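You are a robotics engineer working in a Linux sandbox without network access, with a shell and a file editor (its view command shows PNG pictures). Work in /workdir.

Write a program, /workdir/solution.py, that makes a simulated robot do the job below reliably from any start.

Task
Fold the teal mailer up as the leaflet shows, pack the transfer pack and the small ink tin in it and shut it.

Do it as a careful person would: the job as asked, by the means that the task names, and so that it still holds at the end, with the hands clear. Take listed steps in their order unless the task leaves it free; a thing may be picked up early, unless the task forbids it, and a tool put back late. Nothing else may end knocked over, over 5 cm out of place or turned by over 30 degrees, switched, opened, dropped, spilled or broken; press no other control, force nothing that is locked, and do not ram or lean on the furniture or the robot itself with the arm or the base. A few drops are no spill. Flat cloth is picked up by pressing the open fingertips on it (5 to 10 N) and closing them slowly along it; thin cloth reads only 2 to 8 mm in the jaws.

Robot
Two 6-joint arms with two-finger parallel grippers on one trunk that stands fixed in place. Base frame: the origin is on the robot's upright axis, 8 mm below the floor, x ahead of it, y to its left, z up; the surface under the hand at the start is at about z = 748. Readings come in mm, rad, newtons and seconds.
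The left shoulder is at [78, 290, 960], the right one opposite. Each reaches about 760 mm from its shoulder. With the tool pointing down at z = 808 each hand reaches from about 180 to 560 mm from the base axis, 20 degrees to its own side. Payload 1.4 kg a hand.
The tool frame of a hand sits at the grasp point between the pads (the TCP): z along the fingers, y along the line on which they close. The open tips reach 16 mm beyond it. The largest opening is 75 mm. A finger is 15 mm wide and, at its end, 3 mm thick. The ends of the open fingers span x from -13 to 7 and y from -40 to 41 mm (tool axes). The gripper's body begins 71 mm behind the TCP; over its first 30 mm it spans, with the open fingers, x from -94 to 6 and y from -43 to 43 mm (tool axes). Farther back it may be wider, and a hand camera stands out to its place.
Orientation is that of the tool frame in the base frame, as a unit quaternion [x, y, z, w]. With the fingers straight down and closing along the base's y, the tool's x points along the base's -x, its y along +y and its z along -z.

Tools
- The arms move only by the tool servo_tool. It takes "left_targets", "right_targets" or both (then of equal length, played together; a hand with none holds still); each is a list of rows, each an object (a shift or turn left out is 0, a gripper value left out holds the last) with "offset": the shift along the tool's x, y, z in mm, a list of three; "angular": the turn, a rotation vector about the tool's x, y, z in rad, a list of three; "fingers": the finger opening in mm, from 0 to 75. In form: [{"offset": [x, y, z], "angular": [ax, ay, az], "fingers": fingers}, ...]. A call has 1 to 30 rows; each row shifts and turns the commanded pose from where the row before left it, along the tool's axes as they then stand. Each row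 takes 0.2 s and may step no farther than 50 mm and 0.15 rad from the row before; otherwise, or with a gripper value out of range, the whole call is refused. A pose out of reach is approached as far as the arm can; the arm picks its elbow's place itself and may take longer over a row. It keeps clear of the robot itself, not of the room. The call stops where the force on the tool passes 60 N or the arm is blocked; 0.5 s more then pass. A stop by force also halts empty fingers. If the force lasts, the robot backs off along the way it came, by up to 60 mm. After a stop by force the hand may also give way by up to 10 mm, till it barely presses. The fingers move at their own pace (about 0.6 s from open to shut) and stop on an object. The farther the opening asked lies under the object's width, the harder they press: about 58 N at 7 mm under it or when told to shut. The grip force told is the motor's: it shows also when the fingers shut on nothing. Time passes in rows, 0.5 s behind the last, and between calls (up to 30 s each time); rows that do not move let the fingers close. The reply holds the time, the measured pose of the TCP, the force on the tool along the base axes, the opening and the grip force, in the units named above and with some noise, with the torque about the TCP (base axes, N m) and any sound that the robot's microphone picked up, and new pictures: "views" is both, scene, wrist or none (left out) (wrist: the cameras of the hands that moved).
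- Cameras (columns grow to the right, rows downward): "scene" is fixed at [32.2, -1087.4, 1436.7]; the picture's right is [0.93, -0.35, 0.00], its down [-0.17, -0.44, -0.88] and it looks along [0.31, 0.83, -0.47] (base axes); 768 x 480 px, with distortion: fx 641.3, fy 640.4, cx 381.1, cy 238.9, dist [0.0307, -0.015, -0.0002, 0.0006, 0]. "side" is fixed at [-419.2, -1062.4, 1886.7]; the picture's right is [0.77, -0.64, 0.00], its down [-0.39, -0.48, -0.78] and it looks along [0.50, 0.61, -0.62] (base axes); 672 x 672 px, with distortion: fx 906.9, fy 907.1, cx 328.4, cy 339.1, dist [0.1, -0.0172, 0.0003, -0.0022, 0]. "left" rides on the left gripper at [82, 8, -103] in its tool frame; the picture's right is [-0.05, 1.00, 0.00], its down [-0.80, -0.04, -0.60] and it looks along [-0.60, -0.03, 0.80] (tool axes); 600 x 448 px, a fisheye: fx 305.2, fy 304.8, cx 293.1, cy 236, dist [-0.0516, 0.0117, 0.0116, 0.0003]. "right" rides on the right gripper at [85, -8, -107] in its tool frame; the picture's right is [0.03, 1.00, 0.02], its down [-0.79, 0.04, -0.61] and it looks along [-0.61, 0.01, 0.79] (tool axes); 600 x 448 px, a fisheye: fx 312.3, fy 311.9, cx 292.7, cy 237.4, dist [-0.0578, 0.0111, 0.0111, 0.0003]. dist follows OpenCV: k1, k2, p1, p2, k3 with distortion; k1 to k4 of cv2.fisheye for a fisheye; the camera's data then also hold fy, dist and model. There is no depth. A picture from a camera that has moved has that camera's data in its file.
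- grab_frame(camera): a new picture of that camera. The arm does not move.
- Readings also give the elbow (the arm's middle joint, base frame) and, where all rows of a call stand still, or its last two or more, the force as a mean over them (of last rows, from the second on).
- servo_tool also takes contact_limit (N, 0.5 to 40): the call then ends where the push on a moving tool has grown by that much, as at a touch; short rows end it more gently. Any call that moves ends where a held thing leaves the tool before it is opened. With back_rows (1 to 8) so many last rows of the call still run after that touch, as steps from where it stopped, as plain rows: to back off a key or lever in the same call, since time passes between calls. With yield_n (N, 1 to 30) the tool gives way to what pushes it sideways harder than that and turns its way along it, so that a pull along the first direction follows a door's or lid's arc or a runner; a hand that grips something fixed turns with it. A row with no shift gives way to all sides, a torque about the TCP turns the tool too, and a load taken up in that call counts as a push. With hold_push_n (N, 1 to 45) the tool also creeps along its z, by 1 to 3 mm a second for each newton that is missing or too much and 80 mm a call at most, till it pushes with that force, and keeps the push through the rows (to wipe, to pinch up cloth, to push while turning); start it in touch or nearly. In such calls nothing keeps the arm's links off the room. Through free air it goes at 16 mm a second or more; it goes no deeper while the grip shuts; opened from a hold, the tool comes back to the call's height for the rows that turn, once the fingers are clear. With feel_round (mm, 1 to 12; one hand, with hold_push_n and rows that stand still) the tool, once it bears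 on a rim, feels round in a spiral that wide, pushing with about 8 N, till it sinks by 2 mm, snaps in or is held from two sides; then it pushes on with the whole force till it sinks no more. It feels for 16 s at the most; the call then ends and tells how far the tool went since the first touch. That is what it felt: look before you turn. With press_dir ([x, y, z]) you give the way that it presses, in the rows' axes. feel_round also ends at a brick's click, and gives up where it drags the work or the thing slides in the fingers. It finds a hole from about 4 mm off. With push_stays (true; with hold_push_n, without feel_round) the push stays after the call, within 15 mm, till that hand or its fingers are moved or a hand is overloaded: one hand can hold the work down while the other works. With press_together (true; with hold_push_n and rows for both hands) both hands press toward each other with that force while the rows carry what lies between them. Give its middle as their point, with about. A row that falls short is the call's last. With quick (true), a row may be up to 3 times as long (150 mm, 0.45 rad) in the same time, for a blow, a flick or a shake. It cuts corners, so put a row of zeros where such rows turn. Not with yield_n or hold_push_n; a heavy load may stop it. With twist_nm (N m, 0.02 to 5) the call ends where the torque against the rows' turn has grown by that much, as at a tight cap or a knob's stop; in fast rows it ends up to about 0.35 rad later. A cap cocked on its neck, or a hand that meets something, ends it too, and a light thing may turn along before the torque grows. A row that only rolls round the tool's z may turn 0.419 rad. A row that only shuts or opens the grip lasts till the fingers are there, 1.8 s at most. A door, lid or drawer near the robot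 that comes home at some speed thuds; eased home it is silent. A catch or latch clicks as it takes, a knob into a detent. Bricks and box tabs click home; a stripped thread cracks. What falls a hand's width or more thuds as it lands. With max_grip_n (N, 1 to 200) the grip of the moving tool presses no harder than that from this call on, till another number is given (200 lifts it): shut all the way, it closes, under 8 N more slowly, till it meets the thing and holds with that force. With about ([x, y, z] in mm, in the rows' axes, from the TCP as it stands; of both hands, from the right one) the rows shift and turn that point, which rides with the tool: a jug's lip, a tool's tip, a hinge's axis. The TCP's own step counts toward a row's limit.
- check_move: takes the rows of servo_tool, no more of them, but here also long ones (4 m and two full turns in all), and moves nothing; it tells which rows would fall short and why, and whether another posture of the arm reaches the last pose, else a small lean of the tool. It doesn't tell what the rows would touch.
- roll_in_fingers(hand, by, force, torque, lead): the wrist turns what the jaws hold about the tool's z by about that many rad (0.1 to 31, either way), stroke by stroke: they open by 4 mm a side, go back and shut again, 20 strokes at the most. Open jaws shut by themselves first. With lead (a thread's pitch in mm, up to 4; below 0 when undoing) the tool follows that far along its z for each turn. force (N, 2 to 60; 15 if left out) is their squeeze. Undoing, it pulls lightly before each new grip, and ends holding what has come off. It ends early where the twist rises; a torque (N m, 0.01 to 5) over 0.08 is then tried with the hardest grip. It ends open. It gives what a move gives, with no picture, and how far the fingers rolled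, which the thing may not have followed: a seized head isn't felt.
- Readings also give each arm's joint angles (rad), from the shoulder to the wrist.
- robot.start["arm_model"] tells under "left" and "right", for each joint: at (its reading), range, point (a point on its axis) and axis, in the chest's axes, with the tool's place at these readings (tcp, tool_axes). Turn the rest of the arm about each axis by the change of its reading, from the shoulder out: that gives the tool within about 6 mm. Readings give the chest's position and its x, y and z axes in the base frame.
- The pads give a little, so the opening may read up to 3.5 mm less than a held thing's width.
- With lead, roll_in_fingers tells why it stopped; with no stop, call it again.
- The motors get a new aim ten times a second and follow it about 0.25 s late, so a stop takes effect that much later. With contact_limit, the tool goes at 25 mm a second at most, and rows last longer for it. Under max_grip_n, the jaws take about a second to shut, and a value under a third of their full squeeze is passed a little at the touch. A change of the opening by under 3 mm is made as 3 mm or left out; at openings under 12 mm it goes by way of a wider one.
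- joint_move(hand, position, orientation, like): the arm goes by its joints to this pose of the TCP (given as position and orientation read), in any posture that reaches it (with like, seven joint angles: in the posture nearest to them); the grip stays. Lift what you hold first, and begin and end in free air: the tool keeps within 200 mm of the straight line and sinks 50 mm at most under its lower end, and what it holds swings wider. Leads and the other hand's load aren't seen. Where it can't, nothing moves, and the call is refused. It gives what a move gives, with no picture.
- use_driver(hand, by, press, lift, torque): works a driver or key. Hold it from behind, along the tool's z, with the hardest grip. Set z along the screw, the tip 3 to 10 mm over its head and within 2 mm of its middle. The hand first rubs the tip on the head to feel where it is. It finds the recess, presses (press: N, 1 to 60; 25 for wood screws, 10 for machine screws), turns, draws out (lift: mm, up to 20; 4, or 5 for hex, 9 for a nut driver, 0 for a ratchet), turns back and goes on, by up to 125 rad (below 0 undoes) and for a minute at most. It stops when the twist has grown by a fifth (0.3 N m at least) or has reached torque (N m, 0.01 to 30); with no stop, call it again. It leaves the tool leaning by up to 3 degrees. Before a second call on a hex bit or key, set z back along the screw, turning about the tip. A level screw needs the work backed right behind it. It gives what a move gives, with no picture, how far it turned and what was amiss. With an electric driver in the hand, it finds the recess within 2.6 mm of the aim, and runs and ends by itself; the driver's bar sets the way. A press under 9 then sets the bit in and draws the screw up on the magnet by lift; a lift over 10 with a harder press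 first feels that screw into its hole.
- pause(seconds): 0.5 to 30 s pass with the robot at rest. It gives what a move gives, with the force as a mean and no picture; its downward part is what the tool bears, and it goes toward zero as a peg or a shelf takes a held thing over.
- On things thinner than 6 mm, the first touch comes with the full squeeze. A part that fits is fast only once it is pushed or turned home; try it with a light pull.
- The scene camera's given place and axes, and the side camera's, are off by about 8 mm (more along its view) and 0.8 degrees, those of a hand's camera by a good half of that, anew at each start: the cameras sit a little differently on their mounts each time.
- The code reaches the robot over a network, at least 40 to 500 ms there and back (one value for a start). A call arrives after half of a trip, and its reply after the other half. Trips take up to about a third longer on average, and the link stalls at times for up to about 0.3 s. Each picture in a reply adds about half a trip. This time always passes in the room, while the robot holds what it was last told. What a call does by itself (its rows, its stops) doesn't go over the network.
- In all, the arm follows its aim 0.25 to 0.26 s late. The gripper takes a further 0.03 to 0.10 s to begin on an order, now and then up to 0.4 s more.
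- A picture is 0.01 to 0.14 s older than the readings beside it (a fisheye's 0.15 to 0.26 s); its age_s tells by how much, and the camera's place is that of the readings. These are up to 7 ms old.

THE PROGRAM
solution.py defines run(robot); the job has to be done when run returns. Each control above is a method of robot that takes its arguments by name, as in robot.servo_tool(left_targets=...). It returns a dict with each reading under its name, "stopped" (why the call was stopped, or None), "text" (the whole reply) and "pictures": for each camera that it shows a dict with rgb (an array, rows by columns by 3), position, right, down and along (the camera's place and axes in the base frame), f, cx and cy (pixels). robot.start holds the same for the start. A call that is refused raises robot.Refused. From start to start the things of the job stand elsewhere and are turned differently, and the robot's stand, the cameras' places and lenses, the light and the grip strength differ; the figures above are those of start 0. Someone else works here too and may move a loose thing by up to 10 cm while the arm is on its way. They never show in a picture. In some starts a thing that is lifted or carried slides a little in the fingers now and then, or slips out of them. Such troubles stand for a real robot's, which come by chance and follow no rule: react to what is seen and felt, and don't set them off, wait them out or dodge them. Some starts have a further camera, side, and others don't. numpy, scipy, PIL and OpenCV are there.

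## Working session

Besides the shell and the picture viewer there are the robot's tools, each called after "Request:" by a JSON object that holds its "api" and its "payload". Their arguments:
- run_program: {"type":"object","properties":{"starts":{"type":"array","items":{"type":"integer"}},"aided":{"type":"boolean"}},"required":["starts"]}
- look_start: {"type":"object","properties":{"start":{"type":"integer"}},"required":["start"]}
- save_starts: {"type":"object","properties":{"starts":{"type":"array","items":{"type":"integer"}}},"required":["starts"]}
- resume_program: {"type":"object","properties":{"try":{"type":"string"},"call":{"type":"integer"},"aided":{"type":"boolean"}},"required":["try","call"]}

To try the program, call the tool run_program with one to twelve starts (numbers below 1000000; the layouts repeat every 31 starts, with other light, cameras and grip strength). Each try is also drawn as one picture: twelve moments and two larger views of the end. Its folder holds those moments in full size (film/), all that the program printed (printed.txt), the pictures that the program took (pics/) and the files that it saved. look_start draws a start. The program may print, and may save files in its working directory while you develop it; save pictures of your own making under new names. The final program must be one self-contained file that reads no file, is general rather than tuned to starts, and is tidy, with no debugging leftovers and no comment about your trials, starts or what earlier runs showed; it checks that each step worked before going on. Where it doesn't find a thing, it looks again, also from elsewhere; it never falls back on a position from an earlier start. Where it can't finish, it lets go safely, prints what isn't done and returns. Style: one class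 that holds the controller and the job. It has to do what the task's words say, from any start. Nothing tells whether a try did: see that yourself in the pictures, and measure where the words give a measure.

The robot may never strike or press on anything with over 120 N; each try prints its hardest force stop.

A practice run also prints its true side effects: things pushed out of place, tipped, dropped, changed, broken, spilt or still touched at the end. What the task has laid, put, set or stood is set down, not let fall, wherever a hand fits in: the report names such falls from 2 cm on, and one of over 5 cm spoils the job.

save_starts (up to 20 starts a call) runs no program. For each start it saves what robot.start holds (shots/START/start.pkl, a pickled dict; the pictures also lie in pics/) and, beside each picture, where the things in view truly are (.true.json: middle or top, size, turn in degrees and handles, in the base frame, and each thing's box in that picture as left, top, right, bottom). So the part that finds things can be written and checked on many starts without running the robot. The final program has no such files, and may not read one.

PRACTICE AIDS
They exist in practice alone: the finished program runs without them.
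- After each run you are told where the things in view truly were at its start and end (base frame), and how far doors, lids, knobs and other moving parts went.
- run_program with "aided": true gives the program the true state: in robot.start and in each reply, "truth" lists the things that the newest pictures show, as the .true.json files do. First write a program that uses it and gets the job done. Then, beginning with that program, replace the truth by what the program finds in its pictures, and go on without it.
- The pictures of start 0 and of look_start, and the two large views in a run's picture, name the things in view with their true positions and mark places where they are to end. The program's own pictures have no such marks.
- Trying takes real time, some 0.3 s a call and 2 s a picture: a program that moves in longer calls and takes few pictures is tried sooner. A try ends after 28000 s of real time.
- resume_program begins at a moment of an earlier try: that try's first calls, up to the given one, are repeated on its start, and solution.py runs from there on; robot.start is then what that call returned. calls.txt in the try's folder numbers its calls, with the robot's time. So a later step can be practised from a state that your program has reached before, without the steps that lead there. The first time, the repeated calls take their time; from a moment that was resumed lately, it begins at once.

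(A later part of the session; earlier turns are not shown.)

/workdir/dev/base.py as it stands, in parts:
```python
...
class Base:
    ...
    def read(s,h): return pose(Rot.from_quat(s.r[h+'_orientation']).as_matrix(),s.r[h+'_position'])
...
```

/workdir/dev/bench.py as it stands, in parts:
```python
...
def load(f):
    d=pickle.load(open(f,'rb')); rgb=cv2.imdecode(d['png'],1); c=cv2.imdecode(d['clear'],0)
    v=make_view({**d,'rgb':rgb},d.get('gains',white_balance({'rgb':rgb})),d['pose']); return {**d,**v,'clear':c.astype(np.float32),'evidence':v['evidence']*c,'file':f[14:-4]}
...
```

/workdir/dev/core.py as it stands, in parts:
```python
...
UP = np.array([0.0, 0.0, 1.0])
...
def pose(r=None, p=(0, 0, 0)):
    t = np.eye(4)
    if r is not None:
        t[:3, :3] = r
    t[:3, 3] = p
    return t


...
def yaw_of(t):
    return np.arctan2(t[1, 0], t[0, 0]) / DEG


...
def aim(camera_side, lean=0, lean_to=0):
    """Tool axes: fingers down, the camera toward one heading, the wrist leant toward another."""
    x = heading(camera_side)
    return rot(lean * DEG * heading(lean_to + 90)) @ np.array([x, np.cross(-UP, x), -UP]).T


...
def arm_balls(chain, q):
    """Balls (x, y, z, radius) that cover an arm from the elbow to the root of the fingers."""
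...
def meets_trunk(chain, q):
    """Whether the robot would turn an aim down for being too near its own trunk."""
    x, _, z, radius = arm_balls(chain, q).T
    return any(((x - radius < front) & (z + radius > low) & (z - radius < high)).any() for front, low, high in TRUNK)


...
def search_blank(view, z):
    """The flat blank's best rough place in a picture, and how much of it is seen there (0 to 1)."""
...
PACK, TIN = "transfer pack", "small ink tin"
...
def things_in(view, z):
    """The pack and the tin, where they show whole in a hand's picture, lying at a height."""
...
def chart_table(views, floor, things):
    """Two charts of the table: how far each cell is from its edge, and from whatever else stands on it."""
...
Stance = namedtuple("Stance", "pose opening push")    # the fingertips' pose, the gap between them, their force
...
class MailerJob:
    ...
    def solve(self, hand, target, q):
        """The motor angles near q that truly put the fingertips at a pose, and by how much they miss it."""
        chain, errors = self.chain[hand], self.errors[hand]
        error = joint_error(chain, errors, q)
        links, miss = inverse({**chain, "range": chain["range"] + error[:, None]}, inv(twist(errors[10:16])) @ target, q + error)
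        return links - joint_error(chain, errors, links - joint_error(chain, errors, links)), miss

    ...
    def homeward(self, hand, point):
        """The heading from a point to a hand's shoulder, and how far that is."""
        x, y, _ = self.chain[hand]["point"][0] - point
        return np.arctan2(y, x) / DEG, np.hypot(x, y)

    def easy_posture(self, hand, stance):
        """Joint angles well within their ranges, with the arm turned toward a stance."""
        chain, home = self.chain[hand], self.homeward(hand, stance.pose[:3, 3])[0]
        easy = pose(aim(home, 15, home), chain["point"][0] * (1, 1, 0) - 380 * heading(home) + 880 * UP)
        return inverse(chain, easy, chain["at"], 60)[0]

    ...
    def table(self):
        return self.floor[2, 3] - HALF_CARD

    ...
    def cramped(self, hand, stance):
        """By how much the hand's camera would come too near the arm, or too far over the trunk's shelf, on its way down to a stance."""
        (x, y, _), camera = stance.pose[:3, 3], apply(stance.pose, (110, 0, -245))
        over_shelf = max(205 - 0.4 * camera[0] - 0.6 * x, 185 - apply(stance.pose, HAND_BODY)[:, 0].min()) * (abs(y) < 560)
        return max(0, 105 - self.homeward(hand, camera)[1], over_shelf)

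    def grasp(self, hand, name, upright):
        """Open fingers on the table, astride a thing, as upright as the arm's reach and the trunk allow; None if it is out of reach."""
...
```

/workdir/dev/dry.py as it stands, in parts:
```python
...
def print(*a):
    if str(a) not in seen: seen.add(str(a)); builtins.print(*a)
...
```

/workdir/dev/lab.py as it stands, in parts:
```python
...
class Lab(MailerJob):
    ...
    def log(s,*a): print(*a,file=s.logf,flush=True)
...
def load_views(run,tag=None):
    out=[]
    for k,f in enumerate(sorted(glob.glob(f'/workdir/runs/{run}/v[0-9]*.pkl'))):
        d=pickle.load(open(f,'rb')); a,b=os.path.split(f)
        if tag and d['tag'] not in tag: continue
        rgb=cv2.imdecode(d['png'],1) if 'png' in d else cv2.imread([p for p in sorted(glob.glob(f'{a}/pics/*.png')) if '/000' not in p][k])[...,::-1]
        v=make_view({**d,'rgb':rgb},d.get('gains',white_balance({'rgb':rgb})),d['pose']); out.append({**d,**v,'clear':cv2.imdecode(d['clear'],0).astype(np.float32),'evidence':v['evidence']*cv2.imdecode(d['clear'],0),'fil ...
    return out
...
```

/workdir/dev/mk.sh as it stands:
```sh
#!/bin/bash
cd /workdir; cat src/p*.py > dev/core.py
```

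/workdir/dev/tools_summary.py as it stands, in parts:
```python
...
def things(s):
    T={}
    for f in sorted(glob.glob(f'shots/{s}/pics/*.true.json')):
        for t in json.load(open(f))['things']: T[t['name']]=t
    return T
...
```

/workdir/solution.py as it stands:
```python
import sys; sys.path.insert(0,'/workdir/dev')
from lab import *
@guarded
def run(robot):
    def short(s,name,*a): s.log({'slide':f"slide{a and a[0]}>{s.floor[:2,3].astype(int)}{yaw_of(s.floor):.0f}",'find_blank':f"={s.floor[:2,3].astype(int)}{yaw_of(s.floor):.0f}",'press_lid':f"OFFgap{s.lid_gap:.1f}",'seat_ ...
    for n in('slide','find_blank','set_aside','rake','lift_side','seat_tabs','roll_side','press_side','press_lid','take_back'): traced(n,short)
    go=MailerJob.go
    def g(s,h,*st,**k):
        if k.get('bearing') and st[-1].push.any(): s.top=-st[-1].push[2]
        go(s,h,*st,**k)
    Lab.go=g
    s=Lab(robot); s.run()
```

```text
truly, parts that move: teal mailer left inner wall turns from 90 (shut) to 0 (open) degrees: 0 at the start, 0 to 108.5 on the way, 88.1 at the end; teal mailer left wall top turns from 90 (shut) to 0 (open) degrees: 0 at the start, 0 to 98.1 on the way, 91.2 at the end; teal mailer left outer wall turns from 90 (shut) to 0 (open) degrees: 0 at the start, 0 to 90.4 on the way, 89.6 at the end; teal mailer left back ear turns from 90 (shut) to 0 (open) degrees: 0 at the start, 0 to 172 on the way, 89.6 at the end; teal mailer left front ear turns from 90 (shut) to 0 (open) degrees: -0 at the start, -72.2 to 160.9 on the way, 89.5 at the end; teal mailer right front ear turns from 90 (shut) to 0 (open) degrees: -0 at the start, -72.2 to 161.1 on the way, 89.5 at the end; teal mailer left lid wing turns from 90 (shut) to 0 (open) degrees: 0 at the start, 0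 to 172 on the way, 95.6 at the end; teal mailer front wall turns from 90 (shut) to 0 (open) degrees: 0 at the start, 0 to 159.4 on the way, 89.2 at the end
The mailer is folded, packed and shut.

start 115: the program ran to its end; ended at 1006 s after 590 calls; force stops 0; side effects: none; picture: runs/148_start115/film.png
truly, at the start (base frame, mm): teal mailer middle [412.0, -23.0, 740.0], turned -178.0 degrees; transfer pack middle [419.0, 359.0, 748.0], turned -161.0 degrees; teal mailer inside top [412.0, -27.0, 742.0], turned -178.0 degrees; small ink tin middle [377.0, -481.0, 747.0], turned 55.0 degrees; teal mailer lid middle [418.0, -208.0, 740.0], turned to -0.0 degrees (shut 90.0, open 0.0); teal mailer right lid wing middle [302.0, -212.0, 740.0], turned to 0.0 degrees (shut 90.0, open 0.0); teal mailer tuck flap middle [420.0, -296.0, 740.0], turned to -0.0 degrees (shut 90.0, open 0.0); teal mailer back wall middle [415.0, -117.0, 740.0], turned to -0.0 degrees (shut 90.0, open 0.0); teal mailer right back ear middle [287.0, -119.0, 740.0], turned to 0.0 degrees (shut 90.0, open 0.0); teal mailer left lid wing middle [533.0, -205.0, 740.0], turned to 0.0 degrees (shut 90.0, open 0.0); teal mailer right front ear middle [282.0, 64.0, 740.0], turned to -0.0 degrees (shut 90.0, open 0.0); teal mailer left back ear middle [542.0, -111.0, 740.0], turned to 0.0 degrees (shut 90.0, open 0.0); teal mailer right wall top middle [242.0, -29.0, 740.0], turned to 0.0 degrees (shut 90.0, open 0.0); teal mailer right outer wall middle [277.0, -28.0, 740.0], turned to 0.0 degrees (shut 90.0, open 0.0); teal mailer right inner wall middle [208.0, -30.0, 740.0], turned to 0.0 degrees (shut 90.0, open 0.0); teal mailer front wall middle [409.0, 69.0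, 740.0], turned to 0.0 degrees (shut 90.0, open 0.0)
truly, at the end (base frame, mm): teal mailer middle [393.0, -3.0, 740.0], turned -90.0 degrees; transfer pack middle [390.0, 29.0, 751.0], turned 90.0 degrees; teal mailer inside top [397.0, -3.0, 742.0], turned -90.0 degrees; small ink tin middle [392.0, -63.0, 750.0], turned 174.0 degrees; teal mailer left lid wing middle [415.0, 89.0, 856.0], turned to 88.9 degrees (shut 90.0, open 0.0); teal mailer right lid wing middle [416.0, -96.0, 856.0], turned to 88.7 degrees (shut 90.0, open 0.0); teal mailer left wall top middle [393.0, 97.0, 803.0], turned to 89.1 degrees (shut 90.0, open 0.0); teal mailer right wall top middle [393.0, -104.0, 803.0], turned to 87.6 degrees (shut 90.0, open 0.0); teal mailer tuck flap middle [395.0, -3.0, 918.0], turned to 76.4 degrees (shut 90.0, open 0.0); teal mailer left front ear middle [358.0, 97.0, 771.0], turned to 89.5 degrees (shut 90.0, open 0.0); teal mailer right front ear middle [359.0, -104.0, 771.0], turned to 89.5 degrees (shut 90.0, open 0.0); teal mailer left outer wall middle [393.0, 100.0, 772.0], turned to 89.6 degrees (shut 90.0, open 0.0); teal mailer right outer wall middle [393.0, -107.0, 772.0], turned to 89.6 degrees (shut 90.0, open 0.0); teal mailer left inner wall middle [393.0, 93.0, 772.0], turned to 90.3 degrees (shut 90.0, open 0.0); teal mailer right inner wall middle [393.0, -100.0, 772.0], turned to 91.7 degrees (shut 90.0, open 0.0); teal mailer left back ear middle [426.0, 97.0, 770.0], turned to 89.5 degrees (shut 90.0, open 0.0)
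truly, parts that move: teal mailer lid turns from 90 (shut) to 0 (open) degrees: -0 at the start, -30.3 to 45 on the way, 14.3 at the end; teal mailer right lid wing turns from 90 (shut) to 0 (open) degrees: 0 at the start, 0 to 172 on the way, 88.7 at the end; teal mailer tuck flap turns from 90 (shut) to 0 (open) degrees: -0 at the start, -2.1 to 132.1 on the way, 76.4 at the end; teal mailer back wall turns from 90 (shut) to 0 (open) degrees: -0 at the start, -0 to 91.4 on the way, 90.5 at the end; teal mailer right back ear turns from 90 (shut) to 0 (open) degrees: 0 at the start, 0 to 172 on the way, 89.5 at the end; teal mailer left lid wing turns from 90 (shut) to 0 (open) degrees: 0 at the start, 0 to 172 on the way, 88.9 at the end; teal mailer right front ear turns from 90 (shut) to 0 (open) degrees: -0 at the start, -70.7 to 161.6 on the way, 89.5 at the end; teal mailer left back ear turns from 90 (shut) to 0 (open) degrees: 0 at the start, 0 to 172 on the way, 89.5 at the end
Giving up: it didn't work to bring the mailer within reach. Not done: bring the mailer within reach; shut the lid.

start 117: the program ran to its end; ended at 994 s after 531 calls; force stops 0; side effects: none; picture: runs/148_start117/film.png
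truly, at the start (base frame, mm): teal mailer middle [456.0, 92.0, 739.0], turned -140.0 degrees; transfer pack middle [315.0, 322.0, 746.0], turned 74.0 degrees; teal mailer inside top [459.0, 89.0, 741.0], turned -140.0 degrees; small ink tin middle [613.0, -361.0, 747.0], turned -176.0 degrees; teal mailer right front ear middle [300.0, 81.0, 739.0], turned to -0.0 degrees (shut 90.0, open 0.0); teal mailer front wall middle [397.0, 163.0, 739.0], turned to 0.0 degrees (shut 90.0, open 0.0); teal mailer right outer wall middle [352.0, 5.0, 739.0], turned to 0.0 degrees (shut 90.0, open 0.0); teal mailer right wall top middle [326.0, -17.0, 739.0], turned to 0.0 degrees (shut 90.0, open 0.0); teal mailer right inner wall middle [299.0, -39.0, 739.0], turned to 0.0 degrees (shut 90.0, open 0.0); teal mailer left front ear middle [495.0, 244.0, 739.0], turned to -0.0 degrees (shut 90.0, open 0.0); teal mailer right back ear middle [417.0, -60.0, 739.0], turned to 0.0 degrees (shut 90.0, open 0.0); teal mailer left outer wall middle [560.0, 178.0, 739.0], turned to 0.0 degrees (shut 90.0, open 0.0); teal mailer back wall middle [516.0, 20.0, 739.0], turned to -0.0 degrees (shut 90.0, open 0.0); teal mailer left wall top middle [587.0, 200.0, 739.0], turned to 0.0 degrees (shut 90.0, open 0.0); teal mailer left inner wall middle [613.0, 222.0, 739.0], turned to 0.0 degrees (shut 90.0, open 0.0); teal mailer left back ear middle [613.0, 103.0, 739.0], turned to 0.0 degrees (shut 90.0, open 0.0)
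truly, at the end (base frame, mm): teal mailer middle [406.0, -3.0, 739.0], turned -94.0 degrees; transfer pack middle [405.0, 23.0, 749.0], turned -94.0 degrees; small ink tin middle [398.0, -58.0, 750.0], turned -84.0 degrees; teal mailer left wall top middle [412.0, 97.0, 802.0], turned to 89.7 degrees (shut 90.0, open 0.0); teal mailer right wall top middle [399.0, -103.0, 802.0], turned to 89.6 degrees (shut 90.0, open 0.0); teal mailer left front ear middle [378.0, 99.0, 770.0], turned to 89.5 degrees (shut 90.0, open 0.0); teal mailer right front ear middle [365.0, -101.0, 770.0], turned to 89.5 degrees (shut 90.0, open 0.0); teal mailer right outer wall middle [399.0, -107.0, 771.0], turned to 89.6 degrees (shut 90.0, open 0.0); teal mailer left outer wall middle [412.0, 100.0, 771.0], turned to 89.6 degrees (shut 90.0, open 0.0); teal mailer right lid wing middle [400.0, -96.0, 776.0], turned to 89.1 degrees (shut 90.0, open 0.0); teal mailer left lid wing middle [412.0, 87.0, 776.0], turned to 94.2 degrees (shut 90.0, open 0.0); teal mailer left inner wall middle [412.0, 93.0, 771.0], turned to 89.6 degrees (shut 90.0, open 0.0); teal mailer right inner wall middle [400.0, -100.0, 771.0], turned to 89.7 degrees (shut 90.0, open 0.0); teal mailer left back ear middle [446.0, 94.0, 769.0], turned to 89.6 degrees (shut 90.0, open 0.0); teal mailer lid middle [406.0, -4.0, 800.0], turned to 91.2 degrees (shut 90.0, open 0.0); teal mailer front wall middle [344.0, 1.0, 770.0], turned to 89.4 degrees (shut 90.0, open 0.0)
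truly, parts that move: teal mailer right front ear turns from 90 (shut) to 0 (open) degrees: -0 at the start, -71.9 to 161.7 on the way, 89.5 at the end; teal mailer front wall turns from 90 (shut) to 0 (open) degrees: 0 at the start, 0 to 159.2 on the way, 89.4 at the end; teal mailer right outer wall turns from 90 (shut) to 0 (open) degrees: 0 at the start, 0 to 90.4 on the way, 89.6 at the end; teal mailer right wall top turns from 90 (shut) to 0 (open) degrees: 0 at the start, 0 to 90.7 on the way, 89.6 at the end; teal mailer right inner wall turns from 90 (shut) to 0 (open) degrees: 0 at the start, 0 to 112.5 on the way, 89.7 at the end; teal mailer left front ear turns from 90 (shut) to 0 (open) degrees: -0 at the start, -71.6 to 161.4 on the way, 89.5 at the end; teal mailer right back ear turns from 90 (shut) to 0 (open) degrees: 0 at the start, 0 to 172 on the way, 89.6 at the end; teal mailer left outer wall turns from 90 (shut) to 0 (open) degrees: 0 at the start, 0 to 90.4 on the way, 89.6 at the end
The mailer is folded, packed and shut.

start 120: the program ran to its end; ended at 1128 s after 657 calls; force stops 0; side effects: the hand isn't clear of order ink; picture: runs/148_start120/film.png
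truly, at the start (base frame, mm): teal mailer middle [345.0, -260.0, 743.0], turned -110.0 degrees; transfer pack middle [422.0, 150.0, 751.0], turned -93.0 degrees; teal mailer inside top [349.0, -261.0, 744.0], turned -110.0 degrees; small ink tin middle [199.0, -648.0, 750.0], turned -171.0 degrees; teal mailer right inner wall middle [275.0, -451.0, 743.0], turned to 0.0 degrees (shut 90.0, open 0.0); teal mailer right wall top middle [287.0, -419.0, 743.0], turned to 0.0 degrees (shut 90.0, open 0.0); teal mailer right front ear middle [215.0, -348.0, 743.0], turned to -0.0 degrees (shut 90.0, open 0.0); teal mailer right outer wall middle [299.0, -386.0, 743.0], turned to 0.0 degrees (shut 90.0, open 0.0); teal mailer right back ear middle [388.0, -411.0, 743.0], turned to 0.0 degrees (shut 90.0, open 0.0); teal mailer front wall middle [258.0, -228.0, 743.0], turned to 0.0 degrees (shut 90.0, open 0.0); teal mailer right lid wing middle [480.0, -431.0, 743.0], turned to 0.0 degrees (shut 90.0, open 0.0)
truly, at the end (base frame, mm): teal mailer middle [433.0, 0.0, 743.0], turned -89.0 degrees; transfer pack middle [429.0, 28.0, 754.0], turned -91.0 degrees; teal mailer inside top [437.0, 0.0, 744.0], turned -89.0 degrees; small ink tin middle [199.0, -648.0, 750.0], turned -171.0 degrees; teal mailer left lid wing middle [503.0, 93.0, 871.0], turned to 87.4 degrees (shut 90.0, open 0.0); teal mailer left wall top middle [432.0, 100.0, 806.0], turned to 88.9 degrees (shut 90.0, open 0.0); teal mailer left front ear middle [398.0, 99.0, 774.0], turned to 89.5 degrees (shut 90.0, open 0.0); teal mailer left outer wall middle [432.0, 103.0, 775.0], turned to 89.6 degrees (shut 90.0, open 0.0); teal mailer left inner wall middle [432.0, 96.0, 775.0], turned to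 90.5 degrees (shut 90.0, open 0.0); teal mailer left back ear middle [467.0, 100.0, 774.0], turned to 89.5 degrees (shut 90.0, open 0.0); teal mailer front wall middle [371.0, -1.0, 774.0], turned to 89.3 degrees (shut 90.0, open 0.0); teal mailer tuck flap middle [566.0, 1.0, 936.0], turned to 1.0 degrees (shut 90.0, open 0.0); teal mailer lid middle [524.0, 0.0, 859.0], turned to -27.4 degrees (shut 90.0, open 0.0); teal mailer back wall middle [495.0, 0.0, 775.0], turned to 89.0 degrees (shut 90.0, open 0.0)
truly, parts that move: teal mailer right inner wall turns from 90 (shut) to 0 (open) degrees: 0 at the start, 0 to 118.2 on the way, 91.4 at the end; teal mailer right wall top turns from 90 (shut) to 0 (open) degrees: 0 at the start, 0 to 88 on the way, 87.9 at the end; teal mailer right front ear turns from 90 (shut) to 0 (open) degrees: -0 at the start, -74.2 to 161.6 on the way, 89.5 at the end; teal mailer right outer wall turns from 90 (shut) to 0 (open) degrees: 0 at the start, 0 to 90.4 on the way, 89.6 at the end; teal mailer right back ear turns from 90 (shut) to 0 (open) degrees: 0 at the start, 0 to 172 on the way, 89.5 at the end; teal mailer front wall turns from 90 (shut) to 0 (open) degrees: 0 at the start, 0 to 160 on the way, 89.3 at the end; teal mailer right lid wing turns from 90 (shut) to 0 (open) degrees: 0 at the start, 0 to 172 on the way, 86.1 at the end; teal mailer left front ear turns from 90 (shut) to 0 (open) degrees: -0 at the start, -74.2 to 161.4 on the way, 89.5 at the end
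Trying again: the right hand can't reach [ 172. -650.  766.].
Trying again: the right hand can't reach [ 171. -650.  766.].
Trying again: the right hand can't reach [ 172. -650.  759.].
Trying again: the right hand can't reach [ 173. -650.  751.].
Trying again: the right hand can't reach [ 171. -650.  766.].
SystemError('too many troubles') RuntimeError("the right hand can't reach [ 171. -650.  766.]") [('run', 12), ('run', 1999), ('work', 1992), ('_attempt', 131), ('attempt', 1976), ('pack', 1930), ('_attempt', 131), ('attempt', 1981), ('_recover', 135)]

start 121: the program ran to its end; ended at 956 s after 529 calls; force stops 0; side effects: none; picture: runs/148_start121/film.png
truly, at the start (base frame, mm): teal mailer middle [435.0, -56.0, 747.0], turned -133.0 degrees; transfer pack middle [388.0, 345.0, 755.0], turned -55.0 degrees; teal mailer inside top [438.0, -59.0, 749.0], turned -133.0 degrees; small ink tin middle [381.0, -309.0, 755.0], turned 57.0 degrees; teal mailer right wall top middle [319.0, -181.0, 747.0], turned to 0.0 degrees (shut 90.0, open 0.0); teal mailer right outer wall middle [343.0, -155.0, 747.0], turned to 0.0 degrees (shut 90.0, open 0.0); teal mailer right front ear middle [281.0, -87.0, 747.0], turned to -0.0 degrees (shut 90.0, open 0.0); teal mailer right inner wall middle [296.0, -206.0, 747.0], turned to 0.0 degrees (shut 90.0, open 0.0); teal mailer right back ear middle [415.0, -212.0, 747.0], turned to 0.0 degrees (shut 90.0, open 0.0); teal mailer front wall middle [367.0, 7.0, 747.0], turned to 0.0 degrees (shut 90.0, open 0.0); teal mailer back wall middle [503.0, -120.0, 747.0], turned to -0.0 degrees (shut 90.0, open 0.0); teal mailer left front ear middle [455.0, 100.0, 747.0], turned to -0.0 degrees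 (shut 90.0, open 0.0); teal mailer right lid wing middle [492.0, -267.0, 747.0], turned to 0.0 degrees (shut 90.0, open 0.0); teal mailer lid middle [570.0, -182.0, 747.0], turned to -0.0 degrees (shut 90.0, open 0.0); teal mailer left outer wall middle [527.0, 43.0, 747.0], turned to 0.0 degrees (shut 90.0, open 0.0); teal mailer left wall top middle [551.0, 68.0, 747.0], turned to 0.0 degrees (shut 90.0, open 0.0)
truly, at the end (base frame, mm): teal mailer middle [428.0, -8.0, 747.0], turned -94.0 degrees; transfer pack middle [428.0, 19.0, 758.0], turned -94.0 degrees; teal mailer inside top [432.0, -9.0, 749.0], turned -94.0 degrees; small ink tin middle [424.0, -63.0, 758.0], turned 145.0 degrees; teal mailer right wall top middle [421.0, -108.0, 811.0], turned to 88.0 degrees (shut 90.0, open 0.0); teal mailer left wall top middle [435.0, 92.0, 810.0], turned to 89.9 degrees (shut 90.0, open 0.0); teal mailer right front ear middle [386.0, -106.0, 778.0], turned to 89.5 degrees (shut 90.0, open 0.0); teal mailer left front ear middle [400.0, 94.0, 778.0], turned to 89.5 degrees (shut 90.0, open 0.0); teal mailer right outer wall middle [421.0, -112.0, 779.0], turned to 89.6 degrees (shut 90.0, open 0.0); teal mailer right lid wing middle [422.0, -101.0, 785.0], turned to 89.1 degrees (shut 90.0, open 0.0); teal mailer right inner wall middle [421.0, -105.0, 780.0], turned to 91.3 degrees (shut 90.0, open 0.0); teal mailer left outer wall middle [435.0, 95.0, 779.0], turned to 89.6 degrees (shut 90.0, open 0.0); teal mailer left lid wing middle [434.0, 82.0, 785.0], turned to 94.0 degrees (shut 90.0, open 0.0); teal mailer left inner wall middle [434.0, 88.0, 779.0], turned to 89.5 degrees (shut 90.0, open 0.0); teal mailer right back ear middle [454.0, -111.0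, 777.0], turned to 89.6 degrees (shut 90.0, open 0.0); teal mailer left back ear middle [468.0, 89.0, 777.0], turned to 89.6 degrees (shut 90.0, open 0.0)
truly, parts that move: teal mailer right wall top turns from 90 (shut) to 0 (open) degrees: 0 at the start, 0 to 89.7 on the way, 88 at the end; teal mailer right outer wall turns from 90 (shut) to 0 (open) degrees: 0 at the start, 0 to 90.4 on the way, 89.6 at the end; teal mailer right front ear turns from 90 (shut) to 0 (open) degrees: -0 at the start, -76.7 to 161.1 on the way, 89.5 at the end; teal mailer right inner wall turns from 90 (shut) to 0 (open) degrees: 0 at the start, 0 to 112.5 on the way, 91.3 at the end; teal mailer right back ear turns from 90 (shut) to 0 (open) degrees: 0 at the start, 0 to 172 on the way, 89.6 at the end; teal mailer front wall turns from 90 (shut) to 0 (open) degrees: 0 at the start, 0 to 160.2 on the way, 89.2 at the end; teal mailer back wall turns from 90 (shut) to 0 (open) degrees: -0 at the start, -0 to 91.3 on the way, 91.2 at the end; teal mailer left front ear turns from 90 (shut) to 0 (open) degrees: -0 at the start, -76.7 to 161.8 on the way, 89.5 at the end
The mailer is folded, packed and shut.
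```

```bash
cd /workdir && ./T 12
```

```text
## 148_start100 set_aside =[426 -78]-139 slide20>[400 0]-90 =[402 -3]-89 @375>bring_back @445>bring_back @455>bring_back @465>bring_back @475>bring_back @485>bring_back 
## 148_start101 set_aside TROUBLE 29 the L hand doesn't hold what it should ['place_blank:1429', 'set_aside:1333', 'pick:1295', 'chec =[370 -43]-82 slide20>[400 0]-90 =[398 -6]-92 OFFgap-5.6 
## 148_start104 set_aside =[339 21]166 set_aside =[339 22]166 slide6>[379 -41]-169 =[372 -42]-168 slide20>[396 0]-90 =[391 2]-94 @470>bring_back TROUBLE 494 a move was cut short (stopped in row 6 (L hand): the held thing L the tool; the commanded pose is now the measured one) ['put_in:1359', 'set_down:1318'] OFFgap-5.3 
## 148_start106 slide18>[400 0]-90 =[398 4]-90 @418>bring_back @428>bring_back @438>bring_back @448>bring_back @458>bring_back @468>bring_back 
## 148_start107 set_aside =[ 462 -174]0 slide16>[400 0]-90 =[401 21]-85 slide18>[400 0]-90 =[399 -3]-90 OFFgap-5.2 
## 148_start109  
## 148_start110 set_aside =[417 -92]-150 slide20>[400 0]-90 =[400 1]-91 OFFgap-4.8 
## 148_start111 set_aside =[412 128]-59 set_aside =[412 129]-59 slide18>[400 0]-90 =[398 -1]-90 @385ERRRw+14 OFFgap-5.1 
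## 148_start115 slide19>[396 0]-90 =[396 -6]-95 tabs@30 @366>bring_back @402 llift_side @454>bring_back OFFgap28.8 @537>bring_back @549>bring_back @561>bring_back @573>bring_back 
## 148_start117 set_aside =[450 99]-140 slide20>[400 0]-90 =[398 1]-93 OFFgap-5.8 
## 148_start120 set_aside =[ 324 -261]-111 slide20>[400 0]-90 =[401 -2]-91 TROUBLE 473 the R hand can't reach [ 172. -650. 766.] ['put_in:1356', 'pick:1283', 'plan:931', 'posture:912'] @7648>put_in small ink tin TROUBLE 507 the R hand can't reach [ 171. -650. 766.] ['put_in:1356', 'pick:1283', 'plan:931', 'posture:912'] @7648>put_in small ink tin TROUBLE 541 the R hand can't reach [ 172. -650. 759.] ['put_in:1356', 'pick:1283', 'plan:931', 'posture:912'] @7632>put_in small ink tin TROUBLE 575 the R hand can't reach [ 173. -650. 751.] ['put_in:1356', 'pick:1283', 'plan:931', 'posture:912'] @7632>put_in small ink tin TROUBLE 609 the R hand can't reach [ 171. -650. 766.] ['put_in:1356', 'pick:1283', 'plan:931', 'posture:912'] @627>bring_back @637>pack small ink tin @637>put_in small ink tin TROUBLE 657 the R hand can't reach [ 171. -650. 766.] ['put_in:1356', 'pick:1283', 'plan:931', 'posture:912'] 
## 148_start121 set_aside =[423 -50]-132 slide20>[400 0]-90 =[413 0]-94 slide20>[400 0]-90 =[404 -2]-92 OFFgap-5.8 
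```

```bash
cd /workdir; ls runs/148_start109 | head -30; cat runs/148_start109/printed.txt | tail; tail -3 runs/148_start109/calls.txt; free -m; df -h /workdir | tail -1; cat /sys/fs/cgroup/memory.max /sys/fs/cgroup/memory.events 2>/dev/null; for n in 100 106 115; do echo "== $n"; tail -28 runs/148_start$n/log.txt | cut -c1-130 | grep -v "^>> bring"; done
```

```text
calls.txt
film
film.png
log.txt
pics
printed.txt
solution.py
v005_left.pkl
v006_right.pkl
v009_left.pkl
v010_right.pkl
v013_left.pkl
v014_right.pkl
v017_left.pkl
v018_right.pkl
16 18.8 s pause
17 18.9 s grab_frame
18 19.4 s grab_frame
               total        used        free      shared  buff/cache   available
Mem:            3983         382        2932          13         918        3601
Swap:              0           0           0
/dev/vda        252G   19G   64G  23% /
== 100
fold_side 367 Rfe=90 Rt=80 Ri=99 | box[-1 -1] yaw-1   
press_side
attempt 375 Lbe=86 Ro=90 Rt=89 Ri=91 | box[1 1] yaw-1   
attempt 385 Rw=86 | box[0 5] yaw-1  ERR Lw+5 Rw+7 
>> fold_side left
fold_side 394 lid=-26 | box[1 5] yaw-1  ERR Lw+5 
lift_side
fold_side 411 Lbe=90 Lw=94 | box[1 4] yaw-1   
   KEY heard click, click
tabs@19
roll_side
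fold_side 427 Lfe=90 Lo=90 Lt=82 Li=97 | box[3 3] yaw-1  ERR Lt+7 
lock_side 433  | box[1 2] yaw-0  ERR Lt+7 Li-8 
press_side
lock_side 439 Lt=88 Li=91 | box[1 2] yaw-0   
press_side
attempt 445  | box[1 1] yaw-0   
attempt 455 Lw=86 | box[2 2] yaw-1  ERR Lw+6 
attempt 465  | box[2 2] yaw-1   
attempt 475 Lt=85 Li=94 | box[2 2] yaw-1   
attempt 485  | box[2 2] yaw-0  ERR Lt+5 Li-5 Lw+5 
attempt 495  | box[2 2] yaw-0  ERR Lt+6 Li-6 Lw+6 Rw+5 
== 106
fold_side 350 Rfe=90 Rt=81 Ri=98 | box[-2  0] yaw0   
press_side
attempt 358 Ro=90 Rt=88 Ri=91 | box[0 0] yaw0   
>> fold_side left
fold_side 367 Rw=89 | box[ 0 -4] yaw-0   
lift_side
fold_side 384 Lw=96 | box[0 1] yaw-0   
   KEY heard click, click
tabs@19
roll_side
fold_side 400 Lfe=90 Lo=90 Lt=81 Li=98 | box[4 1] yaw-0  ERR Lt+7 
lock_side 406 Rw=87 | box[0 1] yaw0  ERR Lt+7 Li-6 
press_side
lock_side 412 Lt=94 Li=86 Lw=92 | box[0 1] yaw0  ERR Lt-6 Li+6 
press_side
attempt 418  | box[0 1] yaw0   
attempt 428 Lw=86 | box[2 2] yaw-0  ERR Lw+6 Rw+5 
attempt 438  | box[1 2] yaw-0  ERR Lw+6 Rw+6 
attempt 448 Lt=90 Li=89 Lw=84 | box[1 2] yaw-0  ERR Lw+6 Rw+6 
attempt 458  | box[1 2] yaw0  ERR Lw+6 Rw+6 
attempt 468 Lt=87 Li=92 | box[2 2] yaw-0  ERR Lw+5 Rw+5 
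attempt 478  | box[1 2] yaw-0  ERR Lw+5 Rw+5 
== 115
lock_side 448 Lt=90 Li=89 | box[0 0] yaw-0  ERR Lt-18 Rt+5 Ri-6 
press_side
attempt 454 Rt=88 Ri=91 | box[-1  0] yaw-0   
attempt 464 Lw=89 | box[1 1] yaw0   
>> pack transfer pack
>> put_in transfer pack
attempt 483  | box[0 0] yaw0   
filled 6304 [-30.  -1.  11.] [484.   4.   7.]
attempt 487  | box[-1  0] yaw0   
>> pack small ink tin
>> put_in small ink tin
attempt 506 F=89 | box[-2  0] yaw1   
filled 8976 [-30.  -1.  11.] [55.  1. 10.]
attempt 510  | box[-2  0] yaw0   
>> shut left
shut 525 B=90 lid=4 tuck=62 Rw=89 | box[-1  1] yaw0  ERR Rw-7 
   KEY stopped in row 20 (left hand) the held thing left the tool; the commanded pose is now the measured one
OFFgap28.8
attempt 537 lid=14 tuck=76 | box[1 2] yaw0   
attempt 549  | box[0 1] yaw0   
attempt 561  | box[0 1] yaw-0   
attempt 573  | box[0 0] yaw0   
attempt 585  | box[0 1] yaw-0   
```

```bash
cd /workdir && sed -n 1,134p src/p5_placing.py
```

```text
    # ---------------------------------------------------------- the pack and the tin

    def table(self):
        return self.floor[2, 3] - HALF_CARD

    def reaches(self, hand, *stances):
        farther = shift(*(-5 * heading(self.homeward(hand, stances[0].pose[:3, 3])[0])))
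        return all(self.solve(hand, farther @ stance.pose, self.easy_posture(hand, stance))[1] < 1 for stance in stances)

    def spot(self, views):
        """Notes where the pack and the tin lie, by the pictures that agree and see them from nearest."""
        def possible(name, point):
            in_box = np.all(np.abs(apply(inv(self.floor), point)[:2]) < (115, 75))
            in_pack = name == TIN and PACK in self.things and np.linalg.norm(self.things[PACK].centre - point) < 45
            off_table = self.ground is not None and look_up(self.ground, [point])[0] < -40
            elsewhere = name in self.things and np.linalg.norm(self.things[name].centre - point) > 160
            return not (in_box or in_pack or off_table or elsewhere) and min(self.homeward(hand, point)[1] for hand in HANDS) < 720

        found = [(things_in(view, self.table()), view["pose"][:3, 3]) for view in views]
        for name in (PACK, TIN):
            seen = [(thing, np.linalg.norm(thing.centre - eye) ** -3) for things, eye in found for thing in things.get(name, ())
                    if possible(name, thing.centre)]
            if seen and name not in self.packed:
                self.things[name] = max(seen, key=lambda a: a[1] + sum(w for t, w in seen if np.linalg.norm(t.centre - a[0].centre) < 30))[0]

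    def cramped(self, hand, stance):
        """By how much the hand's camera would come too near the arm, or too far over the trunk's shelf, on its way down to a stance."""
        (x, y, _), camera = stance.pose[:3, 3], apply(stance.pose, (110, 0, -245))
        over_shelf = max(205 - 0.4 * camera[0] - 0.6 * x, 185 - apply(stance.pose, HAND_BODY)[:, 0].min()) * (abs(y) < 560)
        return max(0, 105 - self.homeward(hand, camera)[1], over_shelf)

    def grasp(self, hand, name, upright):
        """Open fingers on the table, astride a thing, as upright as the arm's reach and the trunk allow; None if it is out of reach."""
        thing = self.things[name]
        home = self.homeward(hand, thing.centre)[0]
        best = home + 0.2 * wrap(yaw_of(self.goal[hand].pose) - home)
        sides = sorted((thing.yaw, thing.yaw + 180), key=lambda side: abs(wrap(side - best))) if name == PACK else [home]
        stances = [Stance(pose(aim(side, lean, side), thing.centre), 75, -UP)
                   for lean in ((0, 9, 18) if upright else (0, 9, 18, -10, 26, 34, -22)) for side in sides]
        return min((stance for stance in stances if self.reaches(hand, stance, raised(stance, 40))),
                   key=lambda stance: self.cramped(hand, stance), default=None)

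    def rake(self, hand, name):
        """Draws a thing a little nearer with both fingertips behind it or, if they don't reach so far, on top of it."""
        def at(beyond, down=0, pull=0):
            point = thing.centre - beyond * heading(home) + height * UP
            return Stance(pose(aim(home, lean, home), point), opening, pull * heading(home) - down * UP)

        thing = self.things[name]
        home, reach = self.homeward(hand, thing.centre)
        depth = np.linalg.norm(heading(thing.yaw - home)[:2] * (thing.length, thing.width)) / 2
        if reach + depth < 625:
            start, end, height, lean, opening, down = min(depth + 20, 637 - reach), depth - 50, 0, 36, 34, 2
        else:
            start, height, lean, opening, down = min(0, 672 - reach), THING_HEIGHT, 45, 20, 7
            end = start - 55
        pull = 1.2 + 0.4 * down
        self.travel(hand, raised(at(start), 45))
        self.go(hand, at(start), at(start, down), at(start - 10, down, pull), at(end, down, pull), at(end + 4), raised(at(end + 10), 50), step=12)
        self.things[name] = thing._replace(centre=thing.centre + 50 * heading(home))

    def peer(self, hand, name, stance, distance, above):
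        """Looks at a thing from short of a stance, so that it shows some degrees above the fingertips. Tells if it is still there."""
        x, _, z = self.mount[hand][:3, 3]
        aside = (distance - THING_HEIGHT - z) * np.tan(np.arctan2(x, -z) - above * DEG) - x
        expected = self.things.pop(name).centre
        self.travel(hand, Stance(stance.pose @ shift(aside, 0, -distance), 75, np.zeros(3)))
        self.settle()
        self.spot([self.view(hand)])
        return name in self.things and np.linalg.norm(self.things[name].centre - expected) < 30

    def close_in(self, name, upright):
        """Brings a hand over a thing, looking from afar and then from near by. Returns the hand and its stance for the grasp."""
        for above in (0, -6, 6) * 3:
            hand, centre = self.nearer_hand(name), self.things[name].centre
            home = self.homeward(hand, centre)[0]
            stance = self.grasp(hand, name, upright)
            if not self.peer(hand, name, stance or Stance(pose(aim(home, 36, home), centre), 75, -UP), 125, above + (9 if stance else 14)):
                continue
            if not (stance := self.grasp(hand, name, upright)):
                self.rake(hand, name)
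                continue
            thing = self.things[name]
            seen = self.peer(hand, name, stance, 55, 2)
            self.things.setdefault(name, thing)    # from near by it may not show whole; a second look from afar then has to do
            if (seen or above) and (stance := self.grasp(hand, name, upright)):
                return hand, stance
        raise RuntimeError(f"the {name} wasn't found under the hand")

    def pick(self, name, upright=False):
        """Takes a thing off the table. Returns the hand, its pose in the thing's frame, and the thing."""
        hand, stance = self.close_in(name, upright)
        thing = self.things.pop(name)
        self.go(hand, raised(stance, 30))
        self.go(hand, pushing(stance, 0), pushing(stance, 2.5), pushing(stance, 2.5), step=10)
        height = (self.tip(hand) - stance.pose)[2, 3]
        if height > 11:
            raise RuntimeError(f"a finger came down on the {name}")
        stance = raised(stance, height + 3)
        self.go(hand, stance, stance)
        self.shut_on(hand, THING_GRIP)
        side = yaw_of(stance.pose)
        held = inv(flat_pose(*thing.centre, side)) @ self.tip(hand)
        held[1, 3], held[2, 3] = 0, held[2, 3] - height
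        self.source = hand, self.goal[hand]
        self.go(hand, raised(self.goal[hand], 22), step=15, sliding=0)
        self.check_held(hand)
        return hand, held, thing

    def shut_on(self, hand, force):
        state = self.aimed[hand], self.lag[hand], self.command[hand], self.goal[hand]._replace(opening=0)
        self.play({hand: [({"fingers": 0}, state)] + [({}, state)] * 3}, {"max_grip_n": force})

    def check_held(self, hand):
        if not 40 < self.width(hand) < 68:
            raise RuntimeError(f"the {hand} hand doesn't hold what it should")

    def put_back(self):
        """Returns a thing that is still in the fingers to where it was taken from."""
        (hand, stance), self.source = self.source, None
        self.check_held(hand)
        height = (self.goal[hand].pose - stance.pose)[2, 3]
        clear = 80 if np.linalg.norm((self.goal[hand].pose - self.floor)[:2, 3]) < 170 else 20
        self.go(hand, raised(self.goal[hand], max(0, clear - height))._replace(opening=0), raised(stance, clear), step=22, slack=60)
        self.set_down(hand, raised(stance, -3))

    def set_down(self, hand, *stances):
        """Lowers what a hand holds till it bears on what is under it, and lets go."""
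        last = stances[-1]._replace(push=-2 * UP)
        self.go(hand, *stances, last, last, step=12, sliding=0)
        free = Stance(pose(last.pose[:3, :3], (*last.pose[:2, 3], self.tip(hand)[2, 3] + 1)), self.width(hand) + 9, np.zeros(3))
        self.goal[hand], self.source = last._replace(opening=self.width(hand)), None
        self.go(hand, free, free, free, raised(free, 25), raised(free, 85), step=20, max_grip_n=200)
```

```bash
cd /workdir && (dmesg 2>/dev/null | grep -i -E "oom|killed|segf" | tail -3 | cut -c1-220); python3 - <<'EOF'
import sys,pickle,glob,re; sys.path.insert(0,'/workdir/dev')
from lab import *
for r in ('148_start100','148_start106','148_start115','148_start104','148_start120','144_start56','147_start57'):
    L=open(f'/workdir/runs/{r}/log.txt').read().split('\n'); prev=None; o=[]; bb=False
    for l in L:
        if l.startswith('>> '): bb=l.startswith('>> bring'); 
        m=re.match(r'(attempt|find_mailer) (\d+)',l)
        if m:
            if bb and prev:
                a,b=[pickle.load(open(f'/workdir/runs/{r}/c{c}.pkl','rb')) for c in(prev,m[2])]
                o.append(f"@{prev} L{len(a['locked'])} {a['floor'][:2,3].astype(int)}{yaw_of(a['floor']):.0f}>{b['floor'][:2,3].astype(int)}{yaw_of(b['floor']):.0f}")
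            prev=m[2]
    print(r,'target',a['target'][:2,3],*o,sep='\n   ')
EOF
```

```text
148_start100
   target
   [400.   0.]
   @375 L7 [417 -10]-83>[414  -1]-90
   @445 L12 [440  -1]-92>[417   2]-90
   @455 L12 [417   2]-90>[418   3]-89
   @465 L12 [418   3]-89>[422   4]-89
   @475 L12 [422   4]-89>[420   3]-89
   @485 L12 [420   3]-89>[423   4]-89
148_start106
   target
   [400.   0.]
   @418 L12 [423   2]-87>[420   1]-90
   @428 L12 [420   1]-90>[422   1]-89
   @438 L12 [422   1]-89>[427   1]-89
   @448 L12 [427   1]-89>[422   0]-90
   @458 L12 [422   0]-90>[429   0]-89
   @468 L12 [429   0]-89>[426   1]-89
148_start115
   target
   [396.   0.]
   @366 L7 [388  -9]-98>[398  -2]-89
   @454 L12 [417  -5]-88>[407   6]-95
   @537 L12 [348  17]-94>[364   1]-91
   @549 L12 [364   1]-91>[375   0]-91
   @561 L12 [375   0]-91>[383   1]-90
   @573 L12 [383   1]-90>[384   0]-90
148_start104
   target
   [396.   0.]
   @470 L12 [415   0]-92>[398   3]-90
148_start120
   target
   [400.   0.]
   @627 L12 [416  -3]-88>[413  -2]-90
144_start56
   target
   [396.   0.]
   @128 L0 [386  -3]-89>[389   3]-91
   @180 L0 [386   3]-91>[389   3]-91
   @258 L0 [386  -3]-89>[388  -1]-90
147_start57
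   target
   [396.   0.]
   @453 L7 [373   2]-94>[389  -2]-90
```

```bash
cd /workdir && for n in 100 106 115 107 110; do grep "^raise_back\|^fold_side" runs/148_start$n/log.txt | head -3 | sed -E 's/ (L|R)(be|fe|w)=[0-9]+//g; s/\| box.*yaw-?[0-9]+//' | tr '\n' ';' | tr -s ' '; echo; done; grep -n -A12 "^def meets_trunk" src/p1_geometry.py; cat > /tmp/m.py <<'EOF'
import sys,resource,time; sys.path.insert(0,'/workdir/dev')
from lab import *
mem=lambda t:print(t,resource.getrusage(0).ru_maxrss//1024,'MB',round(time.process_time(),1))
mem('import')
V=load_views('148_start109'); mem('views')
F=V[-1]['floor']; print(F[:3,3])
for v in V: things_in(v,F[2,3]-1.5)
mem('things')
search_blank(V[0],742); mem('search')
chart_table(V,F,[]); mem('chart')
EOF
python3 /tmp/m.py; ls runs/148_start120/c4[4-9]*
```

```text
raise_back 321 B=44 lid=-29 ;raise_back 328 B=90 ;fold_side 334 ;
raise_back 304 B=44 lid=-29 ERR lid-7 ;raise_back 311 B=89 ;fold_side 317 ;
raise_back 306 B=43 lid=-28 ERR lid-7 ;raise_back 313 B=90 ;fold_side 319 ;
raise_back 336 B=43 lid=-29 ;raise_back 346 B=92 lid=-42 ERR Lw+6 ;fold_side 352 ;
raise_back 331 B=43 lid=-29 ;raise_back 341 B=90 lid=-39 ERR Lbe+5 ;fold_side 347 ;
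182:def meets_trunk(chain, q):
183-    """Whether the robot would turn an aim down for being too near its own trunk."""
184-    x, _, z, radius = arm_balls(chain, q).T
185-    return any(((x - radius < front) & (z + radius > low) & (z - radius < high)).any() for front, low, high in TRUNK)
186-
187-
188-# ------------------------------------------------------------------ the mailer
189-
190-HALF_CARD = 1.5
191-WALL = 63.0
192-
193-
194-def die_line():
import 88 MB 0.6
views 164 MB 0.8
[ 367.9 -166.5  737.9]
things 193 MB 1.2
search 193 MB 1.4
chart 202 MB 1.7
runs/148_start120/c442.pkl
runs/148_start120/c461.pkl
runs/148_start120/c465.pkl
runs/148_start120/c483.pkl
runs/148_start120/c487.pkl
```

```bash
cd /workdir && sed -n 1283p runs/148_start120/solution.py; sed -n 1281,1284p dev/core.py; grep -n "^TRUNK" src/p1_geometry.py; cat > /tmp/m.py <<'EOF'
import sys,resource,time; sys.path.insert(0,'/workdir/dev')
from lab import *
os.chdir('/tmp')
class R: start=None; Refused=ValueError
s=Lab(R,'148_start120/c465'); h='right'
s.things[TIN]=s.things[TIN]._replace(centre=np.array([172,-650,s.table()]))
th=s.things[TIN]; home,reach=s.homeward(h,th.centre); print(home,reach,s.chain[h]['range'].T)
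for lean in (0,9,18,-10,-22):
    st=Stance(pose(aim(home,lean,home),th.centre),75,-UP)
    q,miss=s.solve(h,st.pose,s.easy_posture(h,st)); B=arm_balls(s.chain[h],q)
    print(lean,'miss',round(miss,1),'cramped',round(s.cramped(h,st)),'trunk',meets_trunk(s.chain[h],q),q.round(2),B[(B[:,0]-B[:,3]).argsort()[:1]])
print(s.grasp(h,TIN,False).pose[:3,2].round(2).tolist())
EOF
python3 /tmp/m.py
```

```text
        thing = self.things.pop(name)
        self.go(hand, raised(stance, 30))
        self.go(hand, pushing(stance, 0), pushing(stance, 2.5), pushing(stance, 2.5), step=10)
        height = (self.tip(hand) - stance.pose)[2, 3]
111:TRUNK = ((158, 780, 843), (132, 692, 780), (182, 0, 692))    # its parts' fronts, bottoms and tops, with some room
107.72507357940674 367.5481192986845 [[-2.5 -1.5  0.5 -1.5  0.1 -2. ]
 [ 3.   2.   3.   1.5  3.1  2. ]]
0 miss 0.0 cramped 0 trunk True [-1.2  0.8  1.6  0.7  1.6 -0. ] [[ 130.9 -495.2 1145.8   40. ]]
9 miss 0.0 cramped 0 trunk True [-1.2  0.7  1.9  0.4  1.6 -0. ] [[ 122.7 -470.9 1168.6   40. ]]
18 miss 0.0 cramped 0 trunk True [-1.2  0.6  2.1  0.2  1.6 -0. ] [[ 115.4 -449.2 1184.5   40. ]]
-10 miss 0.0 cramped 0 trunk True [-1.2  1.   1.3  1.   1.6 -0. ] [[ 140.2 -522.8 1110.7   40. ]]
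-22 miss 0.0 cramped 0 trunk True [-1.2  1.2  0.9  1.4  1.6 -0. ] [[ 150.2 -553.3 1048.1   40. ]]
[0.0, 0.0, -1.0]
```

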